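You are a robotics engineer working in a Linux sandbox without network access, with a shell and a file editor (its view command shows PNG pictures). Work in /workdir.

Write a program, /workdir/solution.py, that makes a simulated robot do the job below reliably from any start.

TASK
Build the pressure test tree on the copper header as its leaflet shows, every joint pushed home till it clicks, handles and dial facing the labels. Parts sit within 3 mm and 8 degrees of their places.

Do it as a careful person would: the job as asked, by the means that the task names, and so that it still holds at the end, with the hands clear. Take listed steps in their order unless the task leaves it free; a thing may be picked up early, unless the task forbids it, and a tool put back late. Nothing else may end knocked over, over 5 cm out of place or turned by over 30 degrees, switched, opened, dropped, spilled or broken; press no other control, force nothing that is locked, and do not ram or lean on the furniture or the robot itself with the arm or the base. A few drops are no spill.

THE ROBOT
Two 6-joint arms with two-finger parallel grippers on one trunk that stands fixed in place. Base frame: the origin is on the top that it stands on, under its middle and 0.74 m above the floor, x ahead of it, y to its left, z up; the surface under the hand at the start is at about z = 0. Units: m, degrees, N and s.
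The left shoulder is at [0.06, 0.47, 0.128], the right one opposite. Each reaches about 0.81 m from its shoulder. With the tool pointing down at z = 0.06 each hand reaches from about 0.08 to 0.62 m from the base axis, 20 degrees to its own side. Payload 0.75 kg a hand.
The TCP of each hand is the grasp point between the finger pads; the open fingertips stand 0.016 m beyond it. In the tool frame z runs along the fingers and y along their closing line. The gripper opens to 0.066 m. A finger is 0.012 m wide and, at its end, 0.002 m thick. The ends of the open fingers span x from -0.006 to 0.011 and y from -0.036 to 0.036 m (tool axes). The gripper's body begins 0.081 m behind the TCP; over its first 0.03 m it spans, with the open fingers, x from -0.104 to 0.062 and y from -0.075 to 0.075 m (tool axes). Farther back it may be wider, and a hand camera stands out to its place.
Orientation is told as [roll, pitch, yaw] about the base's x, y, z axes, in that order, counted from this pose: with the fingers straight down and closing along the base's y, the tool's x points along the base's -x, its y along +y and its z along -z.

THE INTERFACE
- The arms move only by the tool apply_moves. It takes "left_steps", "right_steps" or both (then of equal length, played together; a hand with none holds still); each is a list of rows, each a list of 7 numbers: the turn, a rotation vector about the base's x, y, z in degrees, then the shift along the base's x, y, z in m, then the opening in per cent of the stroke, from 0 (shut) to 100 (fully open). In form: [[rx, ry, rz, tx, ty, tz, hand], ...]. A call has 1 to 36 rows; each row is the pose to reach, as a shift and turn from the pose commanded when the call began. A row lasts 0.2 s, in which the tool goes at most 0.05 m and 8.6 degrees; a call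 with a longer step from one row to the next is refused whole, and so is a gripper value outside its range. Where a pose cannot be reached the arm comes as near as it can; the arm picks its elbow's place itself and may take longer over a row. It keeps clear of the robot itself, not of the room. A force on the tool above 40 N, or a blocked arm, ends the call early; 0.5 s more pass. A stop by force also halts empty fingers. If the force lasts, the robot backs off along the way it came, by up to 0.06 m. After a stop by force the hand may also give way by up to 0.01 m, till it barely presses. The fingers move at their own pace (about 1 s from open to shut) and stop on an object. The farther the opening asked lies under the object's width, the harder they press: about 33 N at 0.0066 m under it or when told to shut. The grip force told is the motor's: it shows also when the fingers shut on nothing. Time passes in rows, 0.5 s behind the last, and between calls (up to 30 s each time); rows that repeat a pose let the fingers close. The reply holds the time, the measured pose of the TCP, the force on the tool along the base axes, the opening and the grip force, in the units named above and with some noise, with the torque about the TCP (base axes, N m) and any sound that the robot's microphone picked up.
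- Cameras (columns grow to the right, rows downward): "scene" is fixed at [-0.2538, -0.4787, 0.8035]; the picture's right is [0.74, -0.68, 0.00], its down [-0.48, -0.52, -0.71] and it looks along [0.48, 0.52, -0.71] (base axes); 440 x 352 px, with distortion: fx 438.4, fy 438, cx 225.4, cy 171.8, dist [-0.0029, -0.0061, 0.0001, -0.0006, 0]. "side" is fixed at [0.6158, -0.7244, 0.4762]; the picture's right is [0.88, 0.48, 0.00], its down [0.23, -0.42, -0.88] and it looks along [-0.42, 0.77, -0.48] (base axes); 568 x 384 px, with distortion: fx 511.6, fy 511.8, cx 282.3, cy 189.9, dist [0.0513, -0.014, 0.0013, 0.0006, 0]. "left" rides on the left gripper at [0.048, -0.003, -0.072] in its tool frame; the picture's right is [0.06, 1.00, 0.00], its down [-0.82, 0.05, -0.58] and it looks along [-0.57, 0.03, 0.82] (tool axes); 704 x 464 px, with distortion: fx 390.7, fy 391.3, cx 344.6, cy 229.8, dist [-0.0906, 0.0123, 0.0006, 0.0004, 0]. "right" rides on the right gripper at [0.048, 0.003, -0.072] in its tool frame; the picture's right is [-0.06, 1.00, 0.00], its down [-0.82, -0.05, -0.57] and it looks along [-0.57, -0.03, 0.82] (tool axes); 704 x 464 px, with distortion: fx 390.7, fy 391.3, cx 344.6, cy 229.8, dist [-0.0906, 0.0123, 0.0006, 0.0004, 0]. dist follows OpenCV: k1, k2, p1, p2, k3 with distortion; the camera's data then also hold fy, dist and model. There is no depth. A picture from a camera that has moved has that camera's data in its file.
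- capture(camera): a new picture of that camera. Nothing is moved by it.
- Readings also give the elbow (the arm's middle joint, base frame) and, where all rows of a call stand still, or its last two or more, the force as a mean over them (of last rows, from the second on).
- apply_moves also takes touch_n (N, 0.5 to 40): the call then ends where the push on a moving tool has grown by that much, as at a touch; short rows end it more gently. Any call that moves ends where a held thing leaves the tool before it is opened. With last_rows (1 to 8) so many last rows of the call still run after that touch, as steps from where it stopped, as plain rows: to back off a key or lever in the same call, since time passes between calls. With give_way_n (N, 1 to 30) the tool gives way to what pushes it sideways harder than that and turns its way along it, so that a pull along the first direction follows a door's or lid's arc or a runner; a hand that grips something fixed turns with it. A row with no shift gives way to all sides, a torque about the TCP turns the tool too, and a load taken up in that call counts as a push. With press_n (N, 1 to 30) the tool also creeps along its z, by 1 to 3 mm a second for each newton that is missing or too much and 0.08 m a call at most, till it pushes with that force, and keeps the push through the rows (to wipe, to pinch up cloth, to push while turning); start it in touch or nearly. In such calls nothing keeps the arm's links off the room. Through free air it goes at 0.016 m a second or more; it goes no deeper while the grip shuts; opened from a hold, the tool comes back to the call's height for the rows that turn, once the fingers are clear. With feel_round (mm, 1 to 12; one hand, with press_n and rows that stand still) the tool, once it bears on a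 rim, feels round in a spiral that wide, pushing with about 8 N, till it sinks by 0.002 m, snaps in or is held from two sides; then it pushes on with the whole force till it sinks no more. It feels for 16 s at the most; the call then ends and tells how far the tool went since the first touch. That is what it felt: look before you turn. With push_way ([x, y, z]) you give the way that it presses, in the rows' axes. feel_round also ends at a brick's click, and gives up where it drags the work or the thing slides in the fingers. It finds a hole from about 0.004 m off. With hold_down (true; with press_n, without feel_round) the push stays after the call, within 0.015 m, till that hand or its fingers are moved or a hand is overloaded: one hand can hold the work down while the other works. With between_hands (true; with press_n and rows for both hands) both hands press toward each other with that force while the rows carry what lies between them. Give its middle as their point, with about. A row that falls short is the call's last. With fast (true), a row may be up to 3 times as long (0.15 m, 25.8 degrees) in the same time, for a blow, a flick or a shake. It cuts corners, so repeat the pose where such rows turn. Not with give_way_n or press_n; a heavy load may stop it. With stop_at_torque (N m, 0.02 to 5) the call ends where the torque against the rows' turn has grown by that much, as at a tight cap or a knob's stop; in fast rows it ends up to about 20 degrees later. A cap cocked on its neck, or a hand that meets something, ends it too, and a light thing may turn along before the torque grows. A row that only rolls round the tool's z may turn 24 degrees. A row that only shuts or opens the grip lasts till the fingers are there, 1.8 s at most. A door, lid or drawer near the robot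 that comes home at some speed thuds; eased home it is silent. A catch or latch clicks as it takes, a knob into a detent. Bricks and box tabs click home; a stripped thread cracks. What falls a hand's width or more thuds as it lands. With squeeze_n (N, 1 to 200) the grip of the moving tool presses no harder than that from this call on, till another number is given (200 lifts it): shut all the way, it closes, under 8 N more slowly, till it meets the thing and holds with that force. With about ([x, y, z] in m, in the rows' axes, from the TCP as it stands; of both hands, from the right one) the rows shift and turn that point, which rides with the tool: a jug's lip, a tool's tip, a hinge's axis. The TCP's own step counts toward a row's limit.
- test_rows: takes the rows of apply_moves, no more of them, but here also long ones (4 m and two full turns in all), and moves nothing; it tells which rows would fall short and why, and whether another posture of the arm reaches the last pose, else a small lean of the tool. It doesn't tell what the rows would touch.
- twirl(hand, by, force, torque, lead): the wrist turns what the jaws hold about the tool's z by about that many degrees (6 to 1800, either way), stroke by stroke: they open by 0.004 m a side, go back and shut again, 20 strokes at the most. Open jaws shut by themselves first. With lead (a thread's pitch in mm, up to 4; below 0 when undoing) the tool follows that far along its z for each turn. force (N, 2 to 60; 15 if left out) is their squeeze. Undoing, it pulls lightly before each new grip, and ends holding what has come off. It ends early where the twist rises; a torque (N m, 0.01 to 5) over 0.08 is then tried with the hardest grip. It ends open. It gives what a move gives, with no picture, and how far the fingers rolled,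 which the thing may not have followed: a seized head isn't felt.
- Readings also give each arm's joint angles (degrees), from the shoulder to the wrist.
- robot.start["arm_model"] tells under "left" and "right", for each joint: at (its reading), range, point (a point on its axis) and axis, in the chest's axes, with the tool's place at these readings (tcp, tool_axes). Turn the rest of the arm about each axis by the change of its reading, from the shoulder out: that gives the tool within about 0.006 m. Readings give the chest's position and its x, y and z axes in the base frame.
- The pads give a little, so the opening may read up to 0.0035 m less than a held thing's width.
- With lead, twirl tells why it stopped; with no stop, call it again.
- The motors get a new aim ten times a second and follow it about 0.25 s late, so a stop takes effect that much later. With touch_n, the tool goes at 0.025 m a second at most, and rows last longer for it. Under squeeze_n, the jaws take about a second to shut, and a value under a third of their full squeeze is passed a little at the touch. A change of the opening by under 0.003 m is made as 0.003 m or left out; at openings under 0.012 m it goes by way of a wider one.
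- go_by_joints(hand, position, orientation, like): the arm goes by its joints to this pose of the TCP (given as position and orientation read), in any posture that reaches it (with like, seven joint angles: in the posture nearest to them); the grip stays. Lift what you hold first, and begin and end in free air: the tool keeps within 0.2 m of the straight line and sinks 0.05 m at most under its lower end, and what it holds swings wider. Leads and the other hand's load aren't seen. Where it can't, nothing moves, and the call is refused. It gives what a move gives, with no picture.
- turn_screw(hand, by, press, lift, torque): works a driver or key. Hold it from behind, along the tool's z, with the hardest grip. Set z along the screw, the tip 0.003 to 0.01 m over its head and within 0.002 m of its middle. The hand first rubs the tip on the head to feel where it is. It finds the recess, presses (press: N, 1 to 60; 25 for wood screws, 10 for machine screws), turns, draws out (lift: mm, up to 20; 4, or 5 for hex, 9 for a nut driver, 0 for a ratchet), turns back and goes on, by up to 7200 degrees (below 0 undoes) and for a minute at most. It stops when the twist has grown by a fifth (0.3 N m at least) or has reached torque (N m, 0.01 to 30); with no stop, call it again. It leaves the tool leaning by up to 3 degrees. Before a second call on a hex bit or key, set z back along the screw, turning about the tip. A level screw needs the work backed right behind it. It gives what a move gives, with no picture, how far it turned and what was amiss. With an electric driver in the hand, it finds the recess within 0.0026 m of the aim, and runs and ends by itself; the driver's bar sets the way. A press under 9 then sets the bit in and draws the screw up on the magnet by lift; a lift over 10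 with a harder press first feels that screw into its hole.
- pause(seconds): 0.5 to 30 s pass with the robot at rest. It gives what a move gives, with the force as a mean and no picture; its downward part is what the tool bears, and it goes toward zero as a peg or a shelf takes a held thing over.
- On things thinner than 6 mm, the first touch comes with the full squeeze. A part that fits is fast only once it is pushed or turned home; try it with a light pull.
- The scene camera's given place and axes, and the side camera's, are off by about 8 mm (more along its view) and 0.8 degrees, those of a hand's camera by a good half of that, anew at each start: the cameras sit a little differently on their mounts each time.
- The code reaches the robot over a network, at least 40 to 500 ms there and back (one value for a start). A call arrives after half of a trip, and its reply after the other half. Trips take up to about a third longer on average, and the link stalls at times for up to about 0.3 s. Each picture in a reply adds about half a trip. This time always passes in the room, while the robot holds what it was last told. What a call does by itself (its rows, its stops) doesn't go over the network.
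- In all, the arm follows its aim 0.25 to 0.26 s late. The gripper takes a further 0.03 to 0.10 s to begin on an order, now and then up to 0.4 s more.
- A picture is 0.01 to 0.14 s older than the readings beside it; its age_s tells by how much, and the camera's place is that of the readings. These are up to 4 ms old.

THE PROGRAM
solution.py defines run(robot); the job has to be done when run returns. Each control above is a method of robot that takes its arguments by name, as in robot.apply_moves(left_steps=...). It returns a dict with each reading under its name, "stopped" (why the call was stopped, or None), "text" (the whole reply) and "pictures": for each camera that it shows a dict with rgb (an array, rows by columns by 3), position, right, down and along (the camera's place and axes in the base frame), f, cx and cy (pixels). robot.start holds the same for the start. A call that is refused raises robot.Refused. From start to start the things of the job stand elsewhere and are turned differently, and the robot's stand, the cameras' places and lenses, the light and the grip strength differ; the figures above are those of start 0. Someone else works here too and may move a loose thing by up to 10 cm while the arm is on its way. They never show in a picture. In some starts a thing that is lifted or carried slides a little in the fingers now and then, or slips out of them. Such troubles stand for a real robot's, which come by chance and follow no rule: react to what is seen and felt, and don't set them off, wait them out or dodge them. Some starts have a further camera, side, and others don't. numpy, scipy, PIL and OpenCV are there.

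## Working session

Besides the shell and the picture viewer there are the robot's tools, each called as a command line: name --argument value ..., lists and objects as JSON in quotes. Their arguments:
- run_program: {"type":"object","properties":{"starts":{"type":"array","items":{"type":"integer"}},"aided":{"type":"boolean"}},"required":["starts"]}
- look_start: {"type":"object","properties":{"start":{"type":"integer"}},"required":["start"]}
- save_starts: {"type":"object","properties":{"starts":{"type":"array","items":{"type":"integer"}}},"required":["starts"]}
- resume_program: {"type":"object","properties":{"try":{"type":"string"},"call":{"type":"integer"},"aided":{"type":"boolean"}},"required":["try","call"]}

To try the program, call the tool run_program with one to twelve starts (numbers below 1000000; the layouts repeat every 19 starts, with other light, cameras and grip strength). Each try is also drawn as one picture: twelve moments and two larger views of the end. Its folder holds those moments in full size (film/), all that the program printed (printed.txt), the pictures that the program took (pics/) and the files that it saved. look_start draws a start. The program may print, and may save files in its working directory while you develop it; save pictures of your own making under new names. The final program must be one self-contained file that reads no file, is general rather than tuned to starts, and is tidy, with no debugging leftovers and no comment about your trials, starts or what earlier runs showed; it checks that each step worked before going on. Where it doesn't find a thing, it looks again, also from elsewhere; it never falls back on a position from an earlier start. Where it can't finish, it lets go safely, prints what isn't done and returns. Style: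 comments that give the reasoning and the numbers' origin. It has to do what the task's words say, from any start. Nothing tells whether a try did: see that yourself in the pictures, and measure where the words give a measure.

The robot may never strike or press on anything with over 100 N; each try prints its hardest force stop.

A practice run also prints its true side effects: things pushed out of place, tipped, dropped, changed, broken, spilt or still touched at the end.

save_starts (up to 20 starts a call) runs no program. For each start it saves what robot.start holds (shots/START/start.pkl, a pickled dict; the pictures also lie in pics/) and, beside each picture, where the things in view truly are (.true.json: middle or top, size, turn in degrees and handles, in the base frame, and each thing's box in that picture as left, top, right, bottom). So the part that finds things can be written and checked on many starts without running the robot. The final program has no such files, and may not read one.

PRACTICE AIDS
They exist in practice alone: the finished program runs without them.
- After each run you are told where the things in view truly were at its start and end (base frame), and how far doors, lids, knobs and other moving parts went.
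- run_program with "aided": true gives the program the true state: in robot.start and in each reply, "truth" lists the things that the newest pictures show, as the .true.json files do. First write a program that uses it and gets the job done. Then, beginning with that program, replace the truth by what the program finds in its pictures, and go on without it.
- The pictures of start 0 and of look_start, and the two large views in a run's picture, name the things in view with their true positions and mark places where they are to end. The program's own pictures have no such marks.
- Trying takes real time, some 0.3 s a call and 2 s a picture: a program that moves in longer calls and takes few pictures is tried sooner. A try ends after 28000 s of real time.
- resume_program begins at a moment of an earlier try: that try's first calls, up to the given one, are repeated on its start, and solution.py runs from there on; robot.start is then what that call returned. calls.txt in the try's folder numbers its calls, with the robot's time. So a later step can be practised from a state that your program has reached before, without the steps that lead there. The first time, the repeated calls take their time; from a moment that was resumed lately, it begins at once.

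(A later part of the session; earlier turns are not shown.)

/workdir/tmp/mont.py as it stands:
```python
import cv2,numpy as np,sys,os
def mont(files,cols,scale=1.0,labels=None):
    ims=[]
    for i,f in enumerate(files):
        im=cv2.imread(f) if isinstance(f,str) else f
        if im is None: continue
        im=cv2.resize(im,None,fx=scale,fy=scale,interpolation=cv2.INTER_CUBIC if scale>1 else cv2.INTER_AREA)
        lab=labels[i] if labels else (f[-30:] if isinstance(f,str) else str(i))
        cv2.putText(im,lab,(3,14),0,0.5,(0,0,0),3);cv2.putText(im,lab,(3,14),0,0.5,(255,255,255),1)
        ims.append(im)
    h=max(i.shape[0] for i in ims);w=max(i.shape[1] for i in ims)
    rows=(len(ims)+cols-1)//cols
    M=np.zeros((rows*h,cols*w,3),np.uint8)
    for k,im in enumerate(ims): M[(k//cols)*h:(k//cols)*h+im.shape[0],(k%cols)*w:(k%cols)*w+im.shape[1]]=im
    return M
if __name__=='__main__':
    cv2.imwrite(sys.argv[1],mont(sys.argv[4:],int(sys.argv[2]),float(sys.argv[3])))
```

View /workdir/tmp/m1.png

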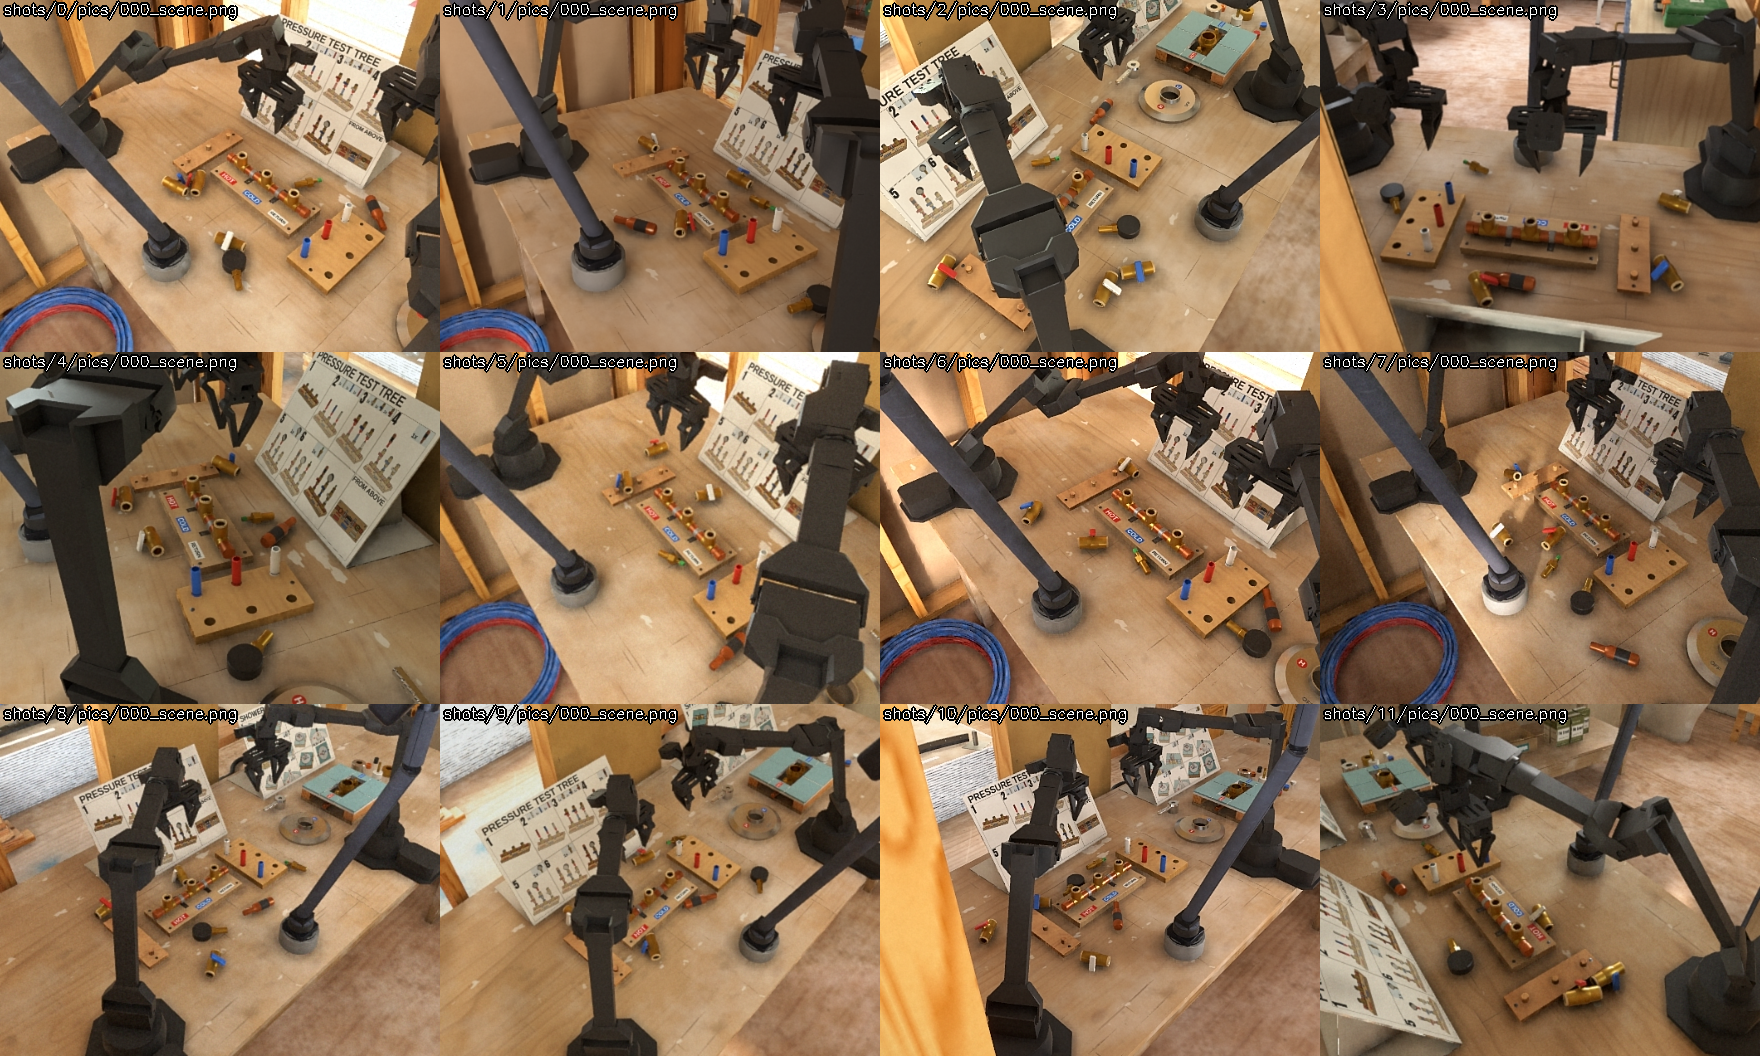

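View /workdir/tmp/m2.png

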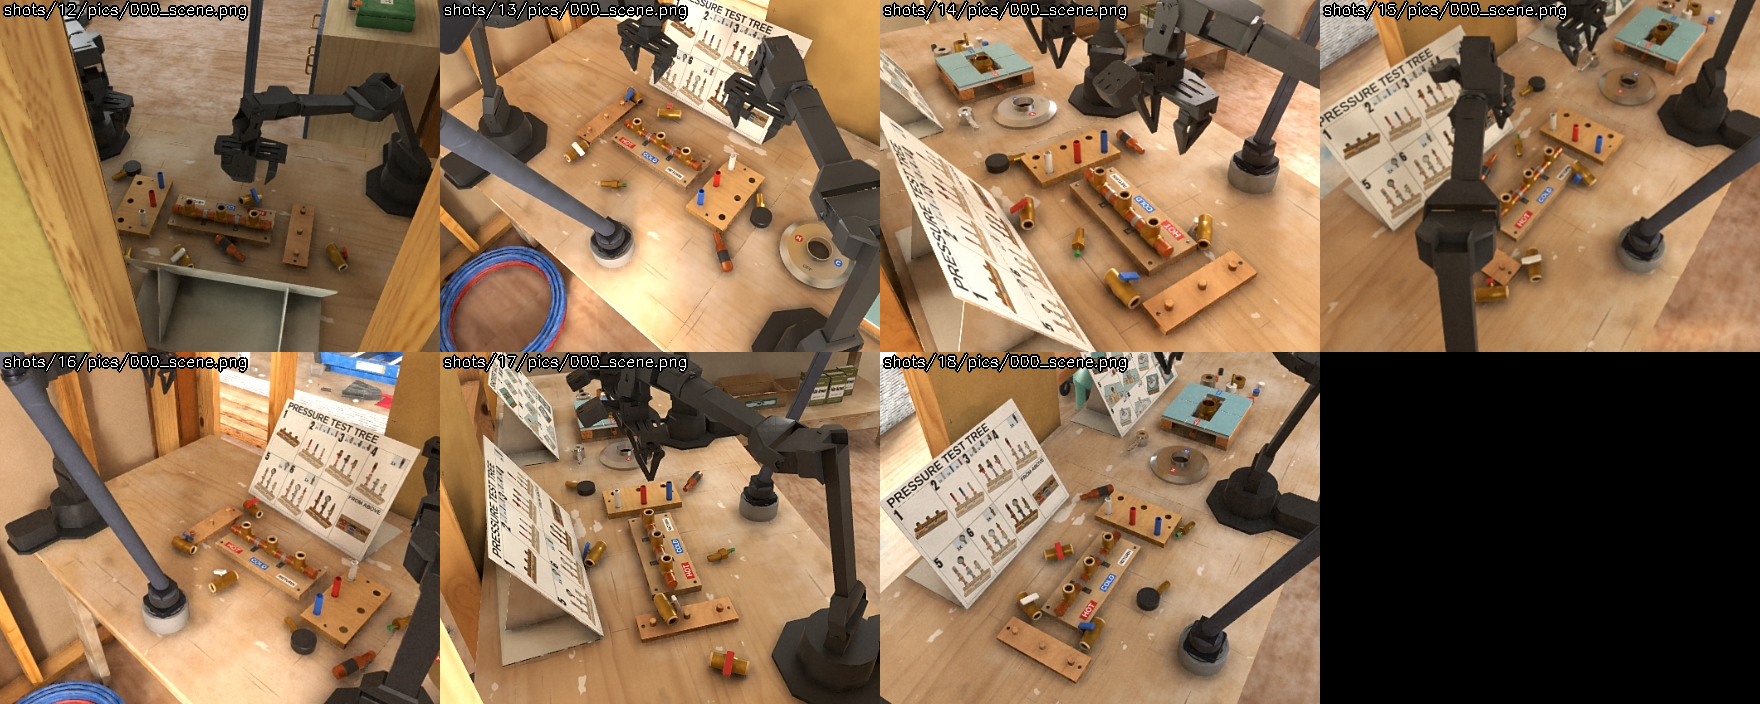

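look_start --start 18

```text
time_s: 0.0
left_position: [0.3955, 0.4708, 0.2035]
left_orientation: [0.0, 0.7, 0.0]
left_wrist_force: [-0.5, 0.9, -0.1]
left_wrist_torque: [0.0, -0.07, 0.0]
left_opening: 0.0659
left_grip_force: 0.1
left_joint angles: [-0.1, -3.8, 0.0, 99.2, 0.0, 85.4, -0.2]
left_elbow: [0.1, 0.4701, 0.431]
right_position: [0.3086, -0.4488, 0.3628]
right_orientation: [-0.1, 0.7, 0.0]
right_wrist_force: [0.3, 0.2, -1.0]
right_wrist_torque: [-0.02, -0.01, 0.02]
right_opening: 0.0659
right_grip_force: 0.0
right_joint angles: [5.0, -14.7, 0.0, 79.1, -0.1, 116.3, 4.9]
right_elbow: [0.042, -0.472, 0.433]
chest position: [0.0001, -0.0001, 0.128]
chest axes: [[1.0, -0.0002, 0.0], [0.0002, 1.0, 0.0], [0.0, 0.0, 1.0]]
pictures: runs/002_start18/pics/000_scene.png, runs/002_start18/pics/000_right.png, runs/002_start18/pics/000_left.png, runs/002_start18/pics/000_side.png
```

```bash
cd /workdir; python3 tmp/mont.py tmp/m1.png 3 1 $(for i in 1 2 3 4 5 6 7 8 9; do echo shots/$i/pics/000_left.png; done)
python3 tmp/mont.py tmp/m2.png 4 0.85 $(for i in 0 1 2 3 4 5 6 7 8 9 10 11 12 13 14 15 16 17 18; do echo shots/$i/pics/000_side.png; done)
```

```text
(no output)
```

View /workdir/tmp/m1.png

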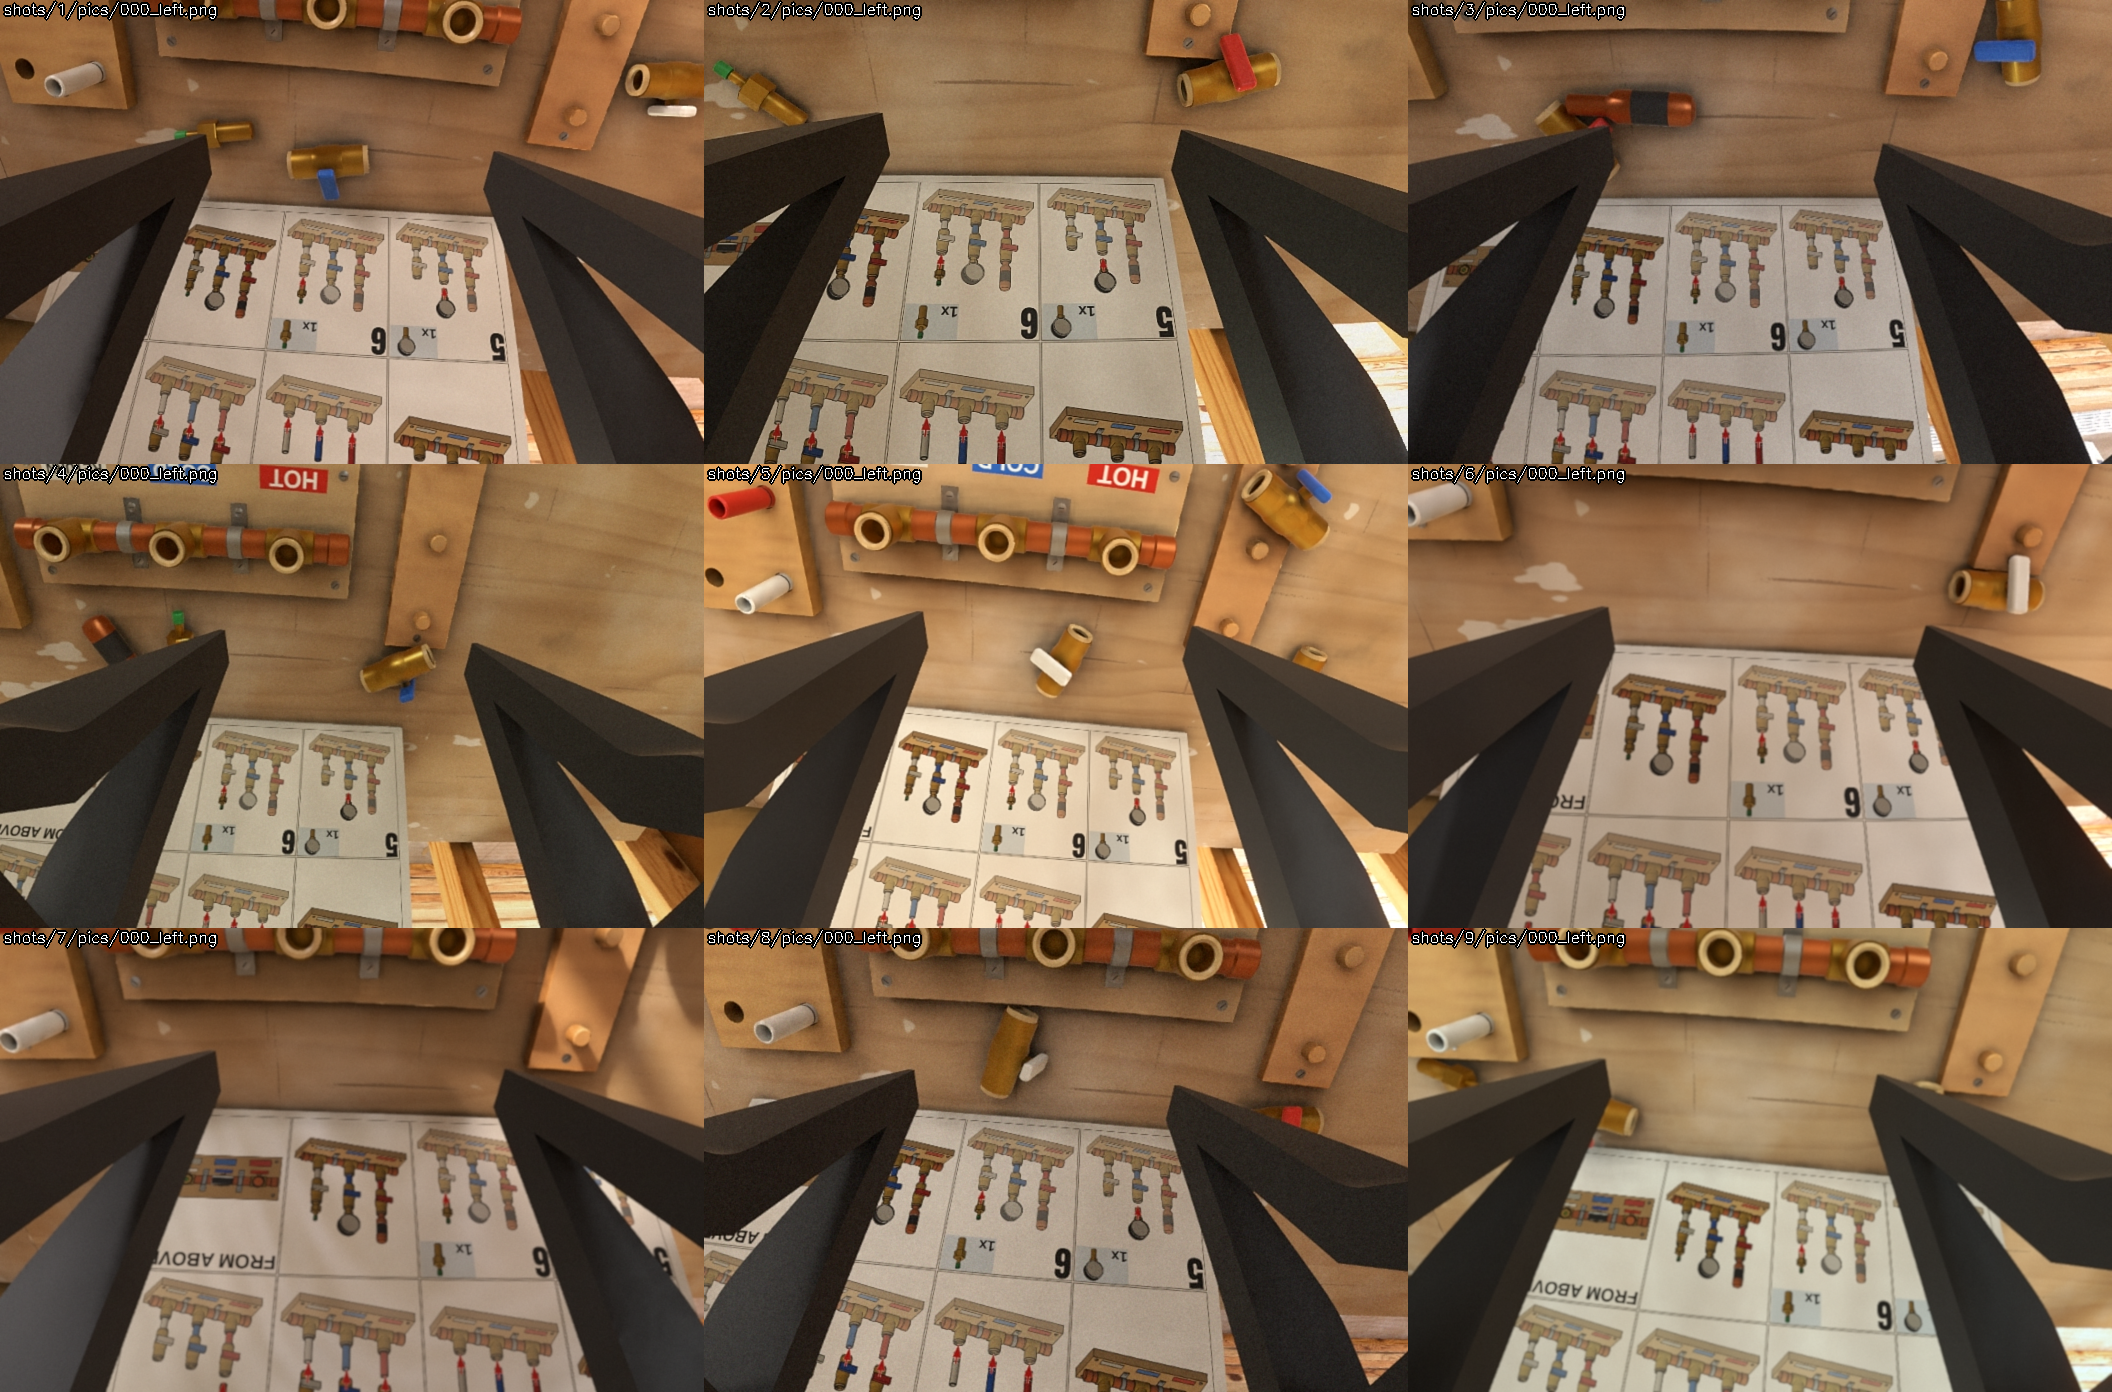

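```bash
cd /workdir; cat > solution.py <<'E'
import numpy as np, os, time, sys, pickle
from scipy.spatial.transform import Rotation as Rot
def run(robot):
    print(os.getcwd(), os.listdir('.'), sys.version, os.path.exists('/workdir/tmp/mont.py'), os.cpu_count())
    print([a for a in dir(robot) if not a.startswith('_')])
    t=time.time()
    r=robot.apply_moves(left_steps=[[0,0,0,0,0,0.01*i,100] for i in range(1,6)])
    print(time.time()-t, r['text'], list(r['pictures']), list(r))
    t=time.time()
    r=robot.test_rows(left_steps=[[0,-40,0,0,0,0.0,100]])
    print(time.time()-t, r)
    for pos,ori in [([0.40,0.21,0.26],[0,-40,0]),([0.42,0.11,0.26],[0,-40,0]),([0.42,0.01,0.26],[0,-40,0]),([0.38,0.0,0.17],[0,-35,0]),([0.38,0.1,0.17],[0,-35,0]),([0.38,0.2,0.17],[0,-35,0]),([0.35,0.13,0.25],[0,-40,0])]:
        t=time.time()
        try:
            r=robot.go_by_joints(hand='left',position=pos,orientation=ori)
            print(time.time()-t, r['text'])
        except robot.Refused as e:
            print('refused',e)
        t=time.time()
        r=robot.capture(camera='left')
        print(time.time()-t, r['text'], list(r))
E
```

```text
(no output)
```

run_program --starts '[1]' --aided true

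```text
start 1: the program ran to its end; ended at 19 s after 16 calls; force stops 0; side effects: none; picture: runs/003_start1/film.png
truly, at the start (base frame, m): red riser pipe middle [0.29, -0.092, 0.036], turned -90.0 degrees; red push-fit valve middle [0.21, 0.029, 0.017], turned -36.0 degrees; hammer arrestor middle [0.12, 0.081, 0.013], turned -141.0 degrees; blue riser pipe middle [0.22, -0.092, 0.036], turned -90.0 degrees; blue push-fit valve middle [0.428, 0.106, 0.02], turned 10.0 degrees; test gauge middle [0.281, -0.265, 0.011], turned 81.0 degrees; white riser pipe middle [0.36, -0.092, 0.036], turned -90.0 degrees; white push-fit valve middle [0.328, 0.381, 0.017], turned -173.0 degrees; air fill nipple middle [0.409, 0.002, 0.011], turned 8.0 degrees; pressure test tree leaflet middle [0.575, 0.07, 0.133], turned -88.0 degrees; shower trim plate middle [0.285, -0.38, 0.017], turned -90.0 degrees; shower lever middle [0.43, -0.388, 0.018], turned 180.0 degrees
truly, at the end (base frame, m): red riser pipe middle [0.29, -0.092, 0.036], turned -90.0 degrees; red push-fit valve middle [0.21, 0.029, 0.017], turned -36.0 degrees; hammer arrestor middle [0.12, 0.081, 0.013], turned -141.0 degrees; blue riser pipe middle [0.22, -0.092, 0.036], turned -90.0 degrees; blue push-fit valve middle [0.428, 0.106, 0.02], turned 10.0 degrees; test gauge middle [0.281, -0.265, 0.011], turned 81.0 degrees; white riser pipe middle [0.36, -0.092, 0.036], turned -90.0 degrees; white push-fit valve middle [0.328, 0.381, 0.017], turned -173.0 degrees; air fill nipple middle [0.409, 0.002, 0.011], turned 8.0 degrees; pressure test tree leaflet middle [0.575, 0.07, 0.133], turned -88.0 degrees; shower trim plate middle [0.285, -0.38, 0.017], turned -90.0 degrees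; shower lever middle [0.43, -0.388, 0.018], turned 180.0 degrees
 0.0], [0.0, 1.0, 0.0], [0.0, 0.0, 1.0]]
0.7434310913085938 taken ['stopped', 'text', 'taken', 'truth', 'pictures']
0.8470034599304199 time_s: 13.8
left_position: [0.3791, 0.0989, 0.155]
left_orientation: [1.9, -33.9, -0.9]
left_wrist_force: [1.3, -3.1, -0.1]
left_wrist_torque: [0.07, 0.01, 0.08]
left_opening: 0.0661
left_grip_force: 0.1
left_joint angles: [61.1, 16.0, 0.0, 89.3, -34.3, 62.7, 73.6]
left_elbow: [0.1281, 0.347, 0.3999]
right_position: [0.3249, -0.138, 0.2719]
right_orientation: [-0.8, 0.8, 0.2]
right_wrist_force: [-0.8, -0.1, -0.2]
right_wrist_torque: [-0.03, -0.01, -0.01]
right_opening: 0.0661
right_grip_force: 0.1
right_joint angles: [51.4, 15.4, 0.0, 61.1, 0.1, 104.6, 51.2]
right_elbow: [0.1461, -0.363, 0.401]
chest position: [-0.0, -0.0, 0.128]
chest axes: [[1.0, 0.0, 0.0], [0.0, 1.0, 0.0], [0.0, 0.0, 1.0]]
0.7588014602661133 taken ['stopped', 'text', 'taken', 'truth', 'pictures']
0.7191784381866455 time_s: 16.1
left_position: [0.3793, 0.1993, 0.1598]
left_orientation: [1.2, -34.1, -0.3]
left_wrist_force: [2.4, -1.6, -0.1]
left_wrist_torque: [0.04, 0.0, 0.03]
left_opening: 0.0661
left_grip_force: 0.0
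left_joint angles: [52.9, 0.5, 0.0, 109.4, -34.4, 54.2, 69.5]
left_elbow: [0.097, 0.42, 0.4281]
right_position: [0.3248, -0.1383, 0.272]
right_orientation: [-0.9, 0.8, 0.2]
right_wrist_force: [-1.4, -1.9, -1.9]
right_wrist_torque: [0.04, -0.04, 0.0]
right_opening: 0.0661
right_grip_force: 0.1
right_joint angles: [51.4, 15.4, 0.0, 61.1, 0.1, 104.7, 51.2]
right_elbow: [0.1461, -0.363, 0.401]
chest position: [-0.0, -0.0, 0.128]
chest axes: [[1.0, 0.0, 0.0], [0.0, 1.0, 0.0], [0.0, 0.0, 1.0]]
0.7403230667114258 taken ['stopped', 'text', 'taken', 'truth', 'pictures']
0.7018673419952393 time_s: 18.3
left_position: [0.3488, 0.1318, 0.2423]
left_orientation: [0.8, -39.1, -0.8]
left_wrist_force: [-0.3, 2.6, -1.2]
left_wrist_torque: [-0.06, 0.03, -0.05]
left_opening: 0.0661
left_grip_force: 0.1
left_joint angles: [64.4, 3.5, 0.0, 91.6, -37.3, 70.4, 72.2]
left_elbow: [0.0941, 0.4, 0.4241]
right_position: [0.3248, -0.1382, 0.2722]
right_orientation: [-0.8, 0.8, 0.2]
right_wrist_force: [-0.3, -0.7, -1.8]
right_wrist_torque: [0.01, 0.0, -0.01]
right_opening: 0.0661
right_grip_force: 0.1
right_joint angles: [51.4, 15.4, 0.0, 61.0, 0.1, 104.7, 51.2]
right_elbow: [0.1461, -0.363, 0.401]
chest position: [-0.0, -0.0, 0.128]
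chest axes: [[1.0, 0.0, 0.0], [0.0, 1.0, 0.0], [0.0, 0.0, 1.0]]
0.9006879329681396 taken ['stopped', 'text', 'taken', 'truth', 'pictures']
```

```bash
cd /workdir; ls runs/003_start1 runs/003_start1/*/; head -50 runs/003_start1/printed.txt; cat runs/003_start1/calls.txt; cat runs/003_start1/pics/*left.json | head -c 1000
```

```text
runs/003_start1:
calls.txt
film
film.png
pics
printed.txt
solution.py

runs/003_start1/film/:
00_0s.png
01_0s.png
02_7s.png
03_7s.png
04_7s.png
05_12s.png
06_12s.png
07_18s.png
08_18s.png
09_18s.png
10_19s.png
11_19s.png

runs/003_start1/pics/:
000_left.json
000_left.png
000_right.json
000_right.png
000_scene.json
000_scene.png
000_side.json
000_side.png
004_left.json
004_left.png
007_left.json
007_left.png
009_left.json
009_left.png
011_left.json
011_left.png
014_left.json
014_left.png
016_left.json
016_left.png
019_left.json
019_left.png
/workdir/runs/003_start1 ['.link', 'solution.py', 'printed.txt', 'pics'] 3.13.15 (main, Aug  5 2026, 12:25:43) [GCC 15.3.0] True 2
['Refused', 'start']
0.7689700126647949 time_s: 1.7
left_position: [0.3302, 0.1237, 0.3175]
left_orientation: [0.6, 0.3, -0.3]
left_wrist_force: [-2.9, 3.2, -2.6]
left_wrist_torque: [-0.05, -0.09, 0.0]
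left_opening: 0.0661
left_grip_force: 0.1
left_joint angles: [52.0, 23.9, 0.0, 38.5, -0.1, 118.3, 51.6]
left_elbow: [0.168, 0.3309, 0.3781]
right_position: [0.325, -0.1378, 0.2722]
right_orientation: [-0.8, 0.7, 0.2]
right_wrist_force: [0.3, 0.2, 0.4]
right_wrist_torque: [0.01, -0.06, -0.01]
right_opening: 0.0661
right_grip_force: 0.0
right_joint angles: [51.4, 15.4, 0.0, 61.1, 0.1, 104.6, 51.2]
right_elbow: [0.1448, -0.3631, 0.4021]
left joints allow a turn about the tool's z of: [220.0, -120.0]
chest position: [-0.0, -0.0, 0.128]
chest axes: [[1.0, 0.0, 0.0], [0.0, 1.0, 0.0], [0.0, 0.0, 1.0]] [] ['stopped', 'text', 'time_s', 'left_position', 'left_orientation', 'left_wrist_force', 'left_wrist_torque', 'left_opening', 'left_grip_force', 'left_joint angles', 'left_elbow', 'right_position', 'right_orientation', 'right_wrist_force', 'right_wrist_torque', 'right_opening', 'right_grip_force', 'right_joint angles', 'right_elbow', "left joints allow a turn about the tool's z of", 'chest position', 'chest axes', 'truth', 'pictures']
0.2016124725341797 {'stopped': None, 'text': 'every row is in reach', 'every row is in reach': '', 'truth': [{'name': 'red riser pipe', 'centre': [0.29, -0.092, 0.036], 'size': [0.016, 0.016, 0.072], 'yaw': -90.0, 'tilt': 0, 'foot_top_z': [0.0, 0.072]}, {'name': 'red push-fit valve', 'centre': [0.21, 0.029, 0.017], 'size': [0.042, 0.043, 0.07], 'yaw': -36.0, 'tilt': 90, 'foot_top_z': [-0.009, 0.043]}, {'name': 'hammer arrestor', 'centre': [0.12, 0.081, 0.013], 'size': [0.026, 0.026, 0.098], 'yaw': -141.0, 'tilt': 91, 'foot_top_z': [-0.005, 0.031]}, {'name': 'blue riser pipe', 'centre': [0.22, -0.092, 0.036], 'size': [0.016, 0.016, 0.072], 'yaw': -90.0, 'tilt': 0, 'foot_top_z': [0.0, 0.072]}, {'name': 'blue push-fit valve', 'centre': [0.428, 0.106, 0.02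], 'size': [0.042, 0.043, 0.07], 'yaw': 10.0, 'tilt': 90, 'foot_top_z': [-0.009, 0.05]}, {'name': 'test gauge', 'centre': [0.281, -0.265, 0.011], 'size': [0.052, 0.022, 0.092], 'yaw': 81.0, 'tilt': 90, 'foot_top_z': [0.0, 0.022]}, {'name': 'white riser pipe', 'centre': [0.36, -0.092, 0.036], 'size': [0.016, 0.016, 0.072], 'yaw': -90.0, 'tilt': 0, 'foot_top_z': [0.0, 0.072]}, {'name': 'white push-fit valve', 'centre': [0.328, 0.381, 0.017], 'size': [0.042, 0.043, 0.07], 'yaw': -173.0, 'tilt': 90, 'foot_top_z': [-0.009, 0.043]}, {'name': 'air fill nipple', 'centre': [0.409, 0.002, 0.011], 'size': [0.025, 0.022, 0.069], 'yaw': 8.0, 'tilt': 84, 'foot_top_z': [-0.003, 0.025]}, {'name': 'pressure test tree leaflet', 'centre': [0.575, 0.07, 0.133], 'size': [0.42, 0.193, 0.265], 'yaw': -88.0, 'tilt': 0, 'foot_top_z': [0.0, 0.265]}, {'name': 'shower trim plate', 'centre': [0.285, -0.38, 0.017], 'size': [0.17, 0.17, 0.033], 'yaw': -90.0, 'tilt': 0, 'foot_top_z': [0.0, 0.033]}, {'name': 'shower lever', 'centre': [0.43, -0.388, 0.018], 'size': [0.04, 0.105, 0.036], 'yaw': 180.0, 'tilt': 0, 'foot_top_z': [0.0, 0.036]}], 'pictures': {}}
1.0383119583129883 time_s: 4.5
left_position: [0.3994, 0.2072, 0.2489]
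left_orientation: [1.6, -38.4, -1.0]
left_wrist_force: [2.5, -1.6, 1.2]
left_wrist_torque: [0.04, 0.04, 0.05]
left_opening: 0.0661
left_grip_force: 0.0
left_joint angles: [51.0, -3.0, 0.0, 97.9, -33.4, 63.7, 59.9]
left_elbow: [0.0872, 0.4359, 0.4311]
right_position: [0.325, -0.1379, 0.2722]
right_orientation: [-0.8, 0.7, 0.2]
right_wrist_force: [0.6, 0.1, -0.3]
right_wrist_torque: [-0.02, -0.02, 0.01]
right_opening: 0.0661
right_grip_force: 0.0
right_joint angles: [51.4, 15.4, 0.0, 61.1, 0.1, 104.6, 51.2]
right_elbow: [0.1449, -0.3632, 0.401]
chest position: [-0.0, -0.0, 0.128]
chest axes: [[1.0, 0.0, 0.0], [0.0, 1.0, 0.0], [0.0, 0.0, 1.0]]
0.9705541133880615 taken ['stopped', 'text', 'taken', 'truth', 'pictures']
0.8080666065216064 time_s: 6.7
left_position: [0.4186, 0.1113, 0.2513]
left_orientation: [1.2, -38.8, -0.8]
left_wrist_force: [-1.4, 2.5, -1.5]
left_wrist_torque: [-0.07, -0.04, -0.04]
left_opening: 0.0661
left_grip_force: 0.0
1 1.7 s apply_moves
2 2.2 s test_rows
3 4.5 s go_by_joints
4 4.9 s capture
5 6.7 s go_by_joints
6 7.2 s capture
7 9.2 s go_by_joints
8 9.7 s capture
9 11.6 s go_by_joints
10 12.0 s capture
11 13.8 s go_by_joints
12 14.4 s capture
13 16.1 s go_by_joints
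14 16.6 s capture
15 18.3 s go_by_joints
16 18.7 s capture
{"position": [0.2841, 0.1216, 0.3377], "right": [-0.0546, 0.9984, 0.0129], "down": [0.8216, 0.0375, 0.5687], "along": [0.5674, 0.0417, -0.8224], "f": 390.7, "cx": 344.6, "cy": 229.8, "fy": 391.3, "dist": [-0.0906, 0.0123, 0.0006, 0.0004, 0], "model": "radial", "age_s": 0.029}{"position": [0.3182, 0.2051, 0.2748], "right": [-0.0447, 0.9988, -0.0147], "down": [0.2813, 0.0268, 0.9593], "along": [0.9586, 0.0388, -0.2821], "f": 390.7, "cx": 344.6, "cy": 229.8, "fy": 391.3, "dist": [-0.0906, 0.0123, 0.0006, 0.0004, 0], "model": "radial", "age_s": 0.028}{"position": [0.3374, 0.1094, 0.2765], "right": [-0.0446, 0.9987, -0.0216], "down": [0.2751, 0.0331, 0.9608], "along": [0.9604, 0.0369, -0.2762], "f": 390.7, "cx": 344.6, "cy": 229.8, "fy": 391.3, "dist": [-0.0906, 0.0123, 0.0006, 0.0004, 0], "model": "radial", "age_s": 0.025}{"position": [0.338, 0.0077, 0.2747], "right": [-0.0443, 0.9987, -0.0218], "down": [0.2671, 0.0328, 0.9632], "along": [0.9627, 0.0369, -0.2682], "f": 390.7, "cx": 344.6, 
```

```bash
cd /workdir; python3 - <<'E'
import sys; sys.path.insert(0,'tmp')
from mont import *
fs=[f'runs/003_start1/pics/{n}_left.png' for n in ['004','007','009','016','014','011']]
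ims=[cv2.imread(f)[::-1,::-1].copy() for f in fs]
cv2.imwrite('tmp/m1.png',mont(ims,3,1.0))
E
```

```text
(no output)
```

View /workdir/tmp/m1.png

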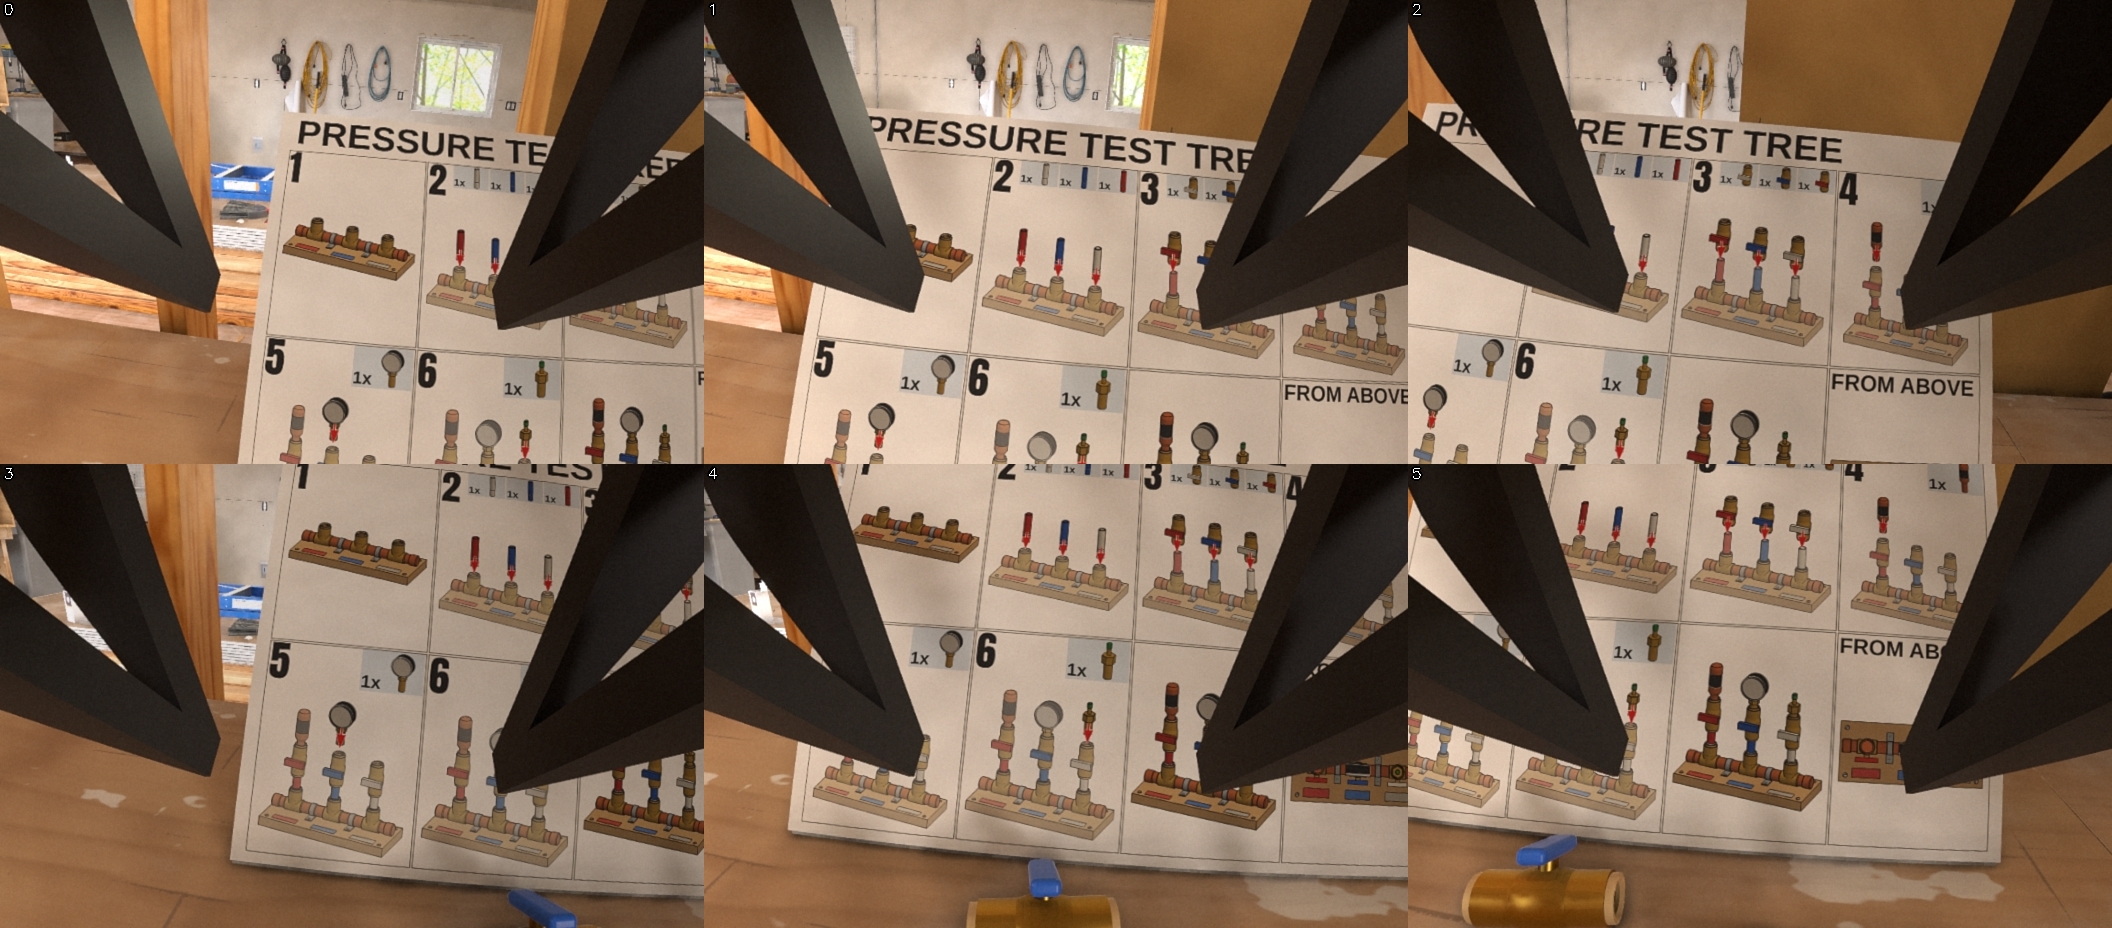

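View /workdir/runs/003_start1/film.png

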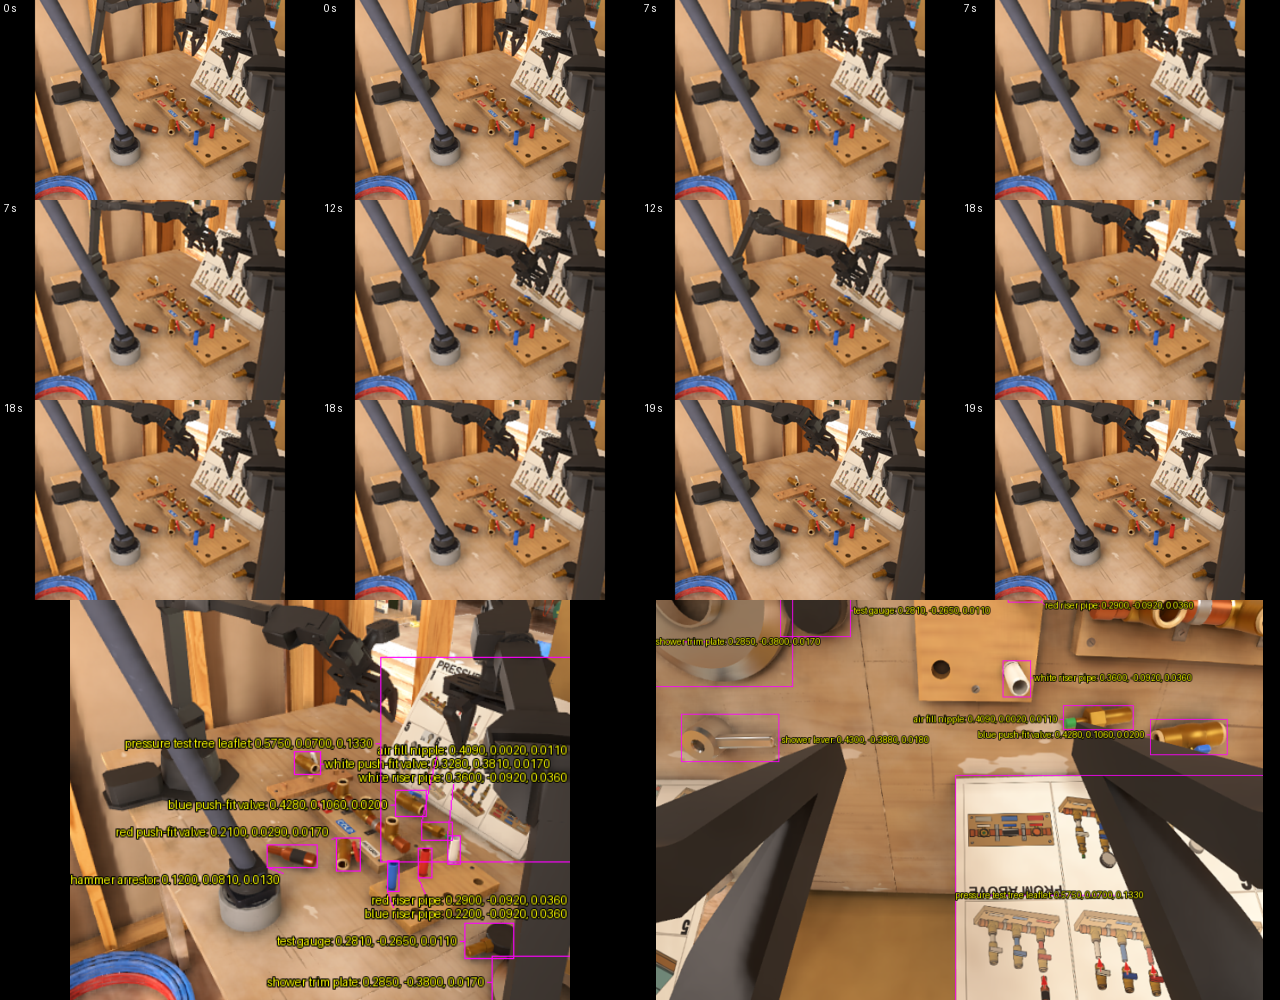

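```bash
cd /workdir; cat > solution.py <<'E'
import numpy as np
def run(robot):
    for pos,ori in [([0.40,0.10,0.2],[0,-20,0]),([0.47,0.02,0.125],[0,-25,0]),([0.47,-0.085,0.125],[0,-25,0]),([0.40,0.0,0.2],[0,0,0]),
       ([0.43,0.106,0.12],[0,15,0]),([0.43,0.106,0.08],[0,15,0]),([0.40,0.106,0.07],[0,-30,0]),([0.33,0.381,0.15],[0,15,0]),([0.33,0.381,0.08],[0,15,0]),([0.31,0.381,0.07],[0,-30,0]),([0.34,0.40,0.07],[0,-30,-80]),([0.21,0.03,0.2],[0,15,0]),([0.21,0.03,0.09],[0,15,0]),([0.30,0.1,0.2],[0,30,0])]:
        try:
            r=robot.go_by_joints(hand='left',position=pos,orientation=ori)
        except robot.Refused as e:
            print('refused',e)
        r=robot.capture(camera='left')
E
```

```text
(no output)
```

run_program --starts '[1]'

```text
start 1: the program ran to its end; ended at 33 s after 28 calls; force stops 0; side effects: none; picture: runs/004_start1/film.png
truly, at the start (base frame, m): red riser pipe middle [0.29, -0.092, 0.036], turned -90.0 degrees; red push-fit valve middle [0.21, 0.029, 0.017], turned -36.0 degrees; hammer arrestor middle [0.12, 0.081, 0.013], turned -141.0 degrees; blue riser pipe middle [0.22, -0.092, 0.036], turned -90.0 degrees; blue push-fit valve middle [0.428, 0.106, 0.02], turned 10.0 degrees; test gauge middle [0.281, -0.265, 0.011], turned 81.0 degrees; white riser pipe middle [0.36, -0.092, 0.036], turned -90.0 degrees; white push-fit valve middle [0.328, 0.381, 0.017], turned -173.0 degrees; air fill nipple middle [0.409, 0.002, 0.011], turned 8.0 degrees; pressure test tree leaflet middle [0.575, 0.07, 0.133], turned -88.0 degrees; shower trim plate middle [0.285, -0.38, 0.017], turned -90.0 degrees; shower lever middle [0.43, -0.388, 0.018], turned 180.0 degrees
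truly, at the end (base frame, m): red riser pipe middle [0.29, -0.092, 0.036], turned -90.0 degrees; red push-fit valve middle [0.21, 0.029, 0.017], turned -36.0 degrees; hammer arrestor middle [0.12, 0.081, 0.013], turned -141.0 degrees; blue riser pipe middle [0.22, -0.092, 0.036], turned -90.0 degrees; blue push-fit valve middle [0.428, 0.106, 0.02], turned 10.0 degrees; test gauge middle [0.281, -0.265, 0.011], turned 81.0 degrees; white riser pipe middle [0.36, -0.092, 0.036], turned -90.0 degrees; white push-fit valve middle [0.328, 0.381, 0.017], turned -173.0 degrees; air fill nipple middle [0.409, 0.002, 0.011], turned 8.0 degrees; pressure test tree leaflet middle [0.578, 0.07, 0.133], turned -88.0 degrees; shower trim plate middle [0.285, -0.38, 0.017], turned -90.0 degrees; shower lever middle [0.43, -0.388, 0.018], turned 180.0 degrees
refused it found no way there; nothing moved
refused it found no way there; nothing moved
```

```bash
cd /workdir; python3 - <<'E'
import sys,glob; sys.path.insert(0,'tmp')
from mont import *
fs=sorted(glob.glob('runs/004_start1/pics/*_left.png'))[1:]
print(fs)
ims=[cv2.imread(f)[::-1,::-1].copy() for f in fs]
cv2.imwrite('tmp/m1.png',mont([ims[i] for i in (1,2,5,6,7,8,9,12,13)],3,1.0))
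E
```

```text
['runs/004_start1/pics/002_left.png', 'runs/004_start1/pics/004_left.png', 'runs/004_start1/pics/006_left.png', 'runs/004_start1/pics/009_left.png', 'runs/004_start1/pics/011_left.png', 'runs/004_start1/pics/013_left.png', 'runs/004_start1/pics/016_left.png', 'runs/004_start1/pics/018_left.png', 'runs/004_start1/pics/021_left.png', 'runs/004_start1/pics/023_left.png', 'runs/004_start1/pics/026_left.png', 'runs/004_start1/pics/028_left.png', 'runs/004_start1/pics/031_left.png', 'runs/004_start1/pics/033_left.png']
```

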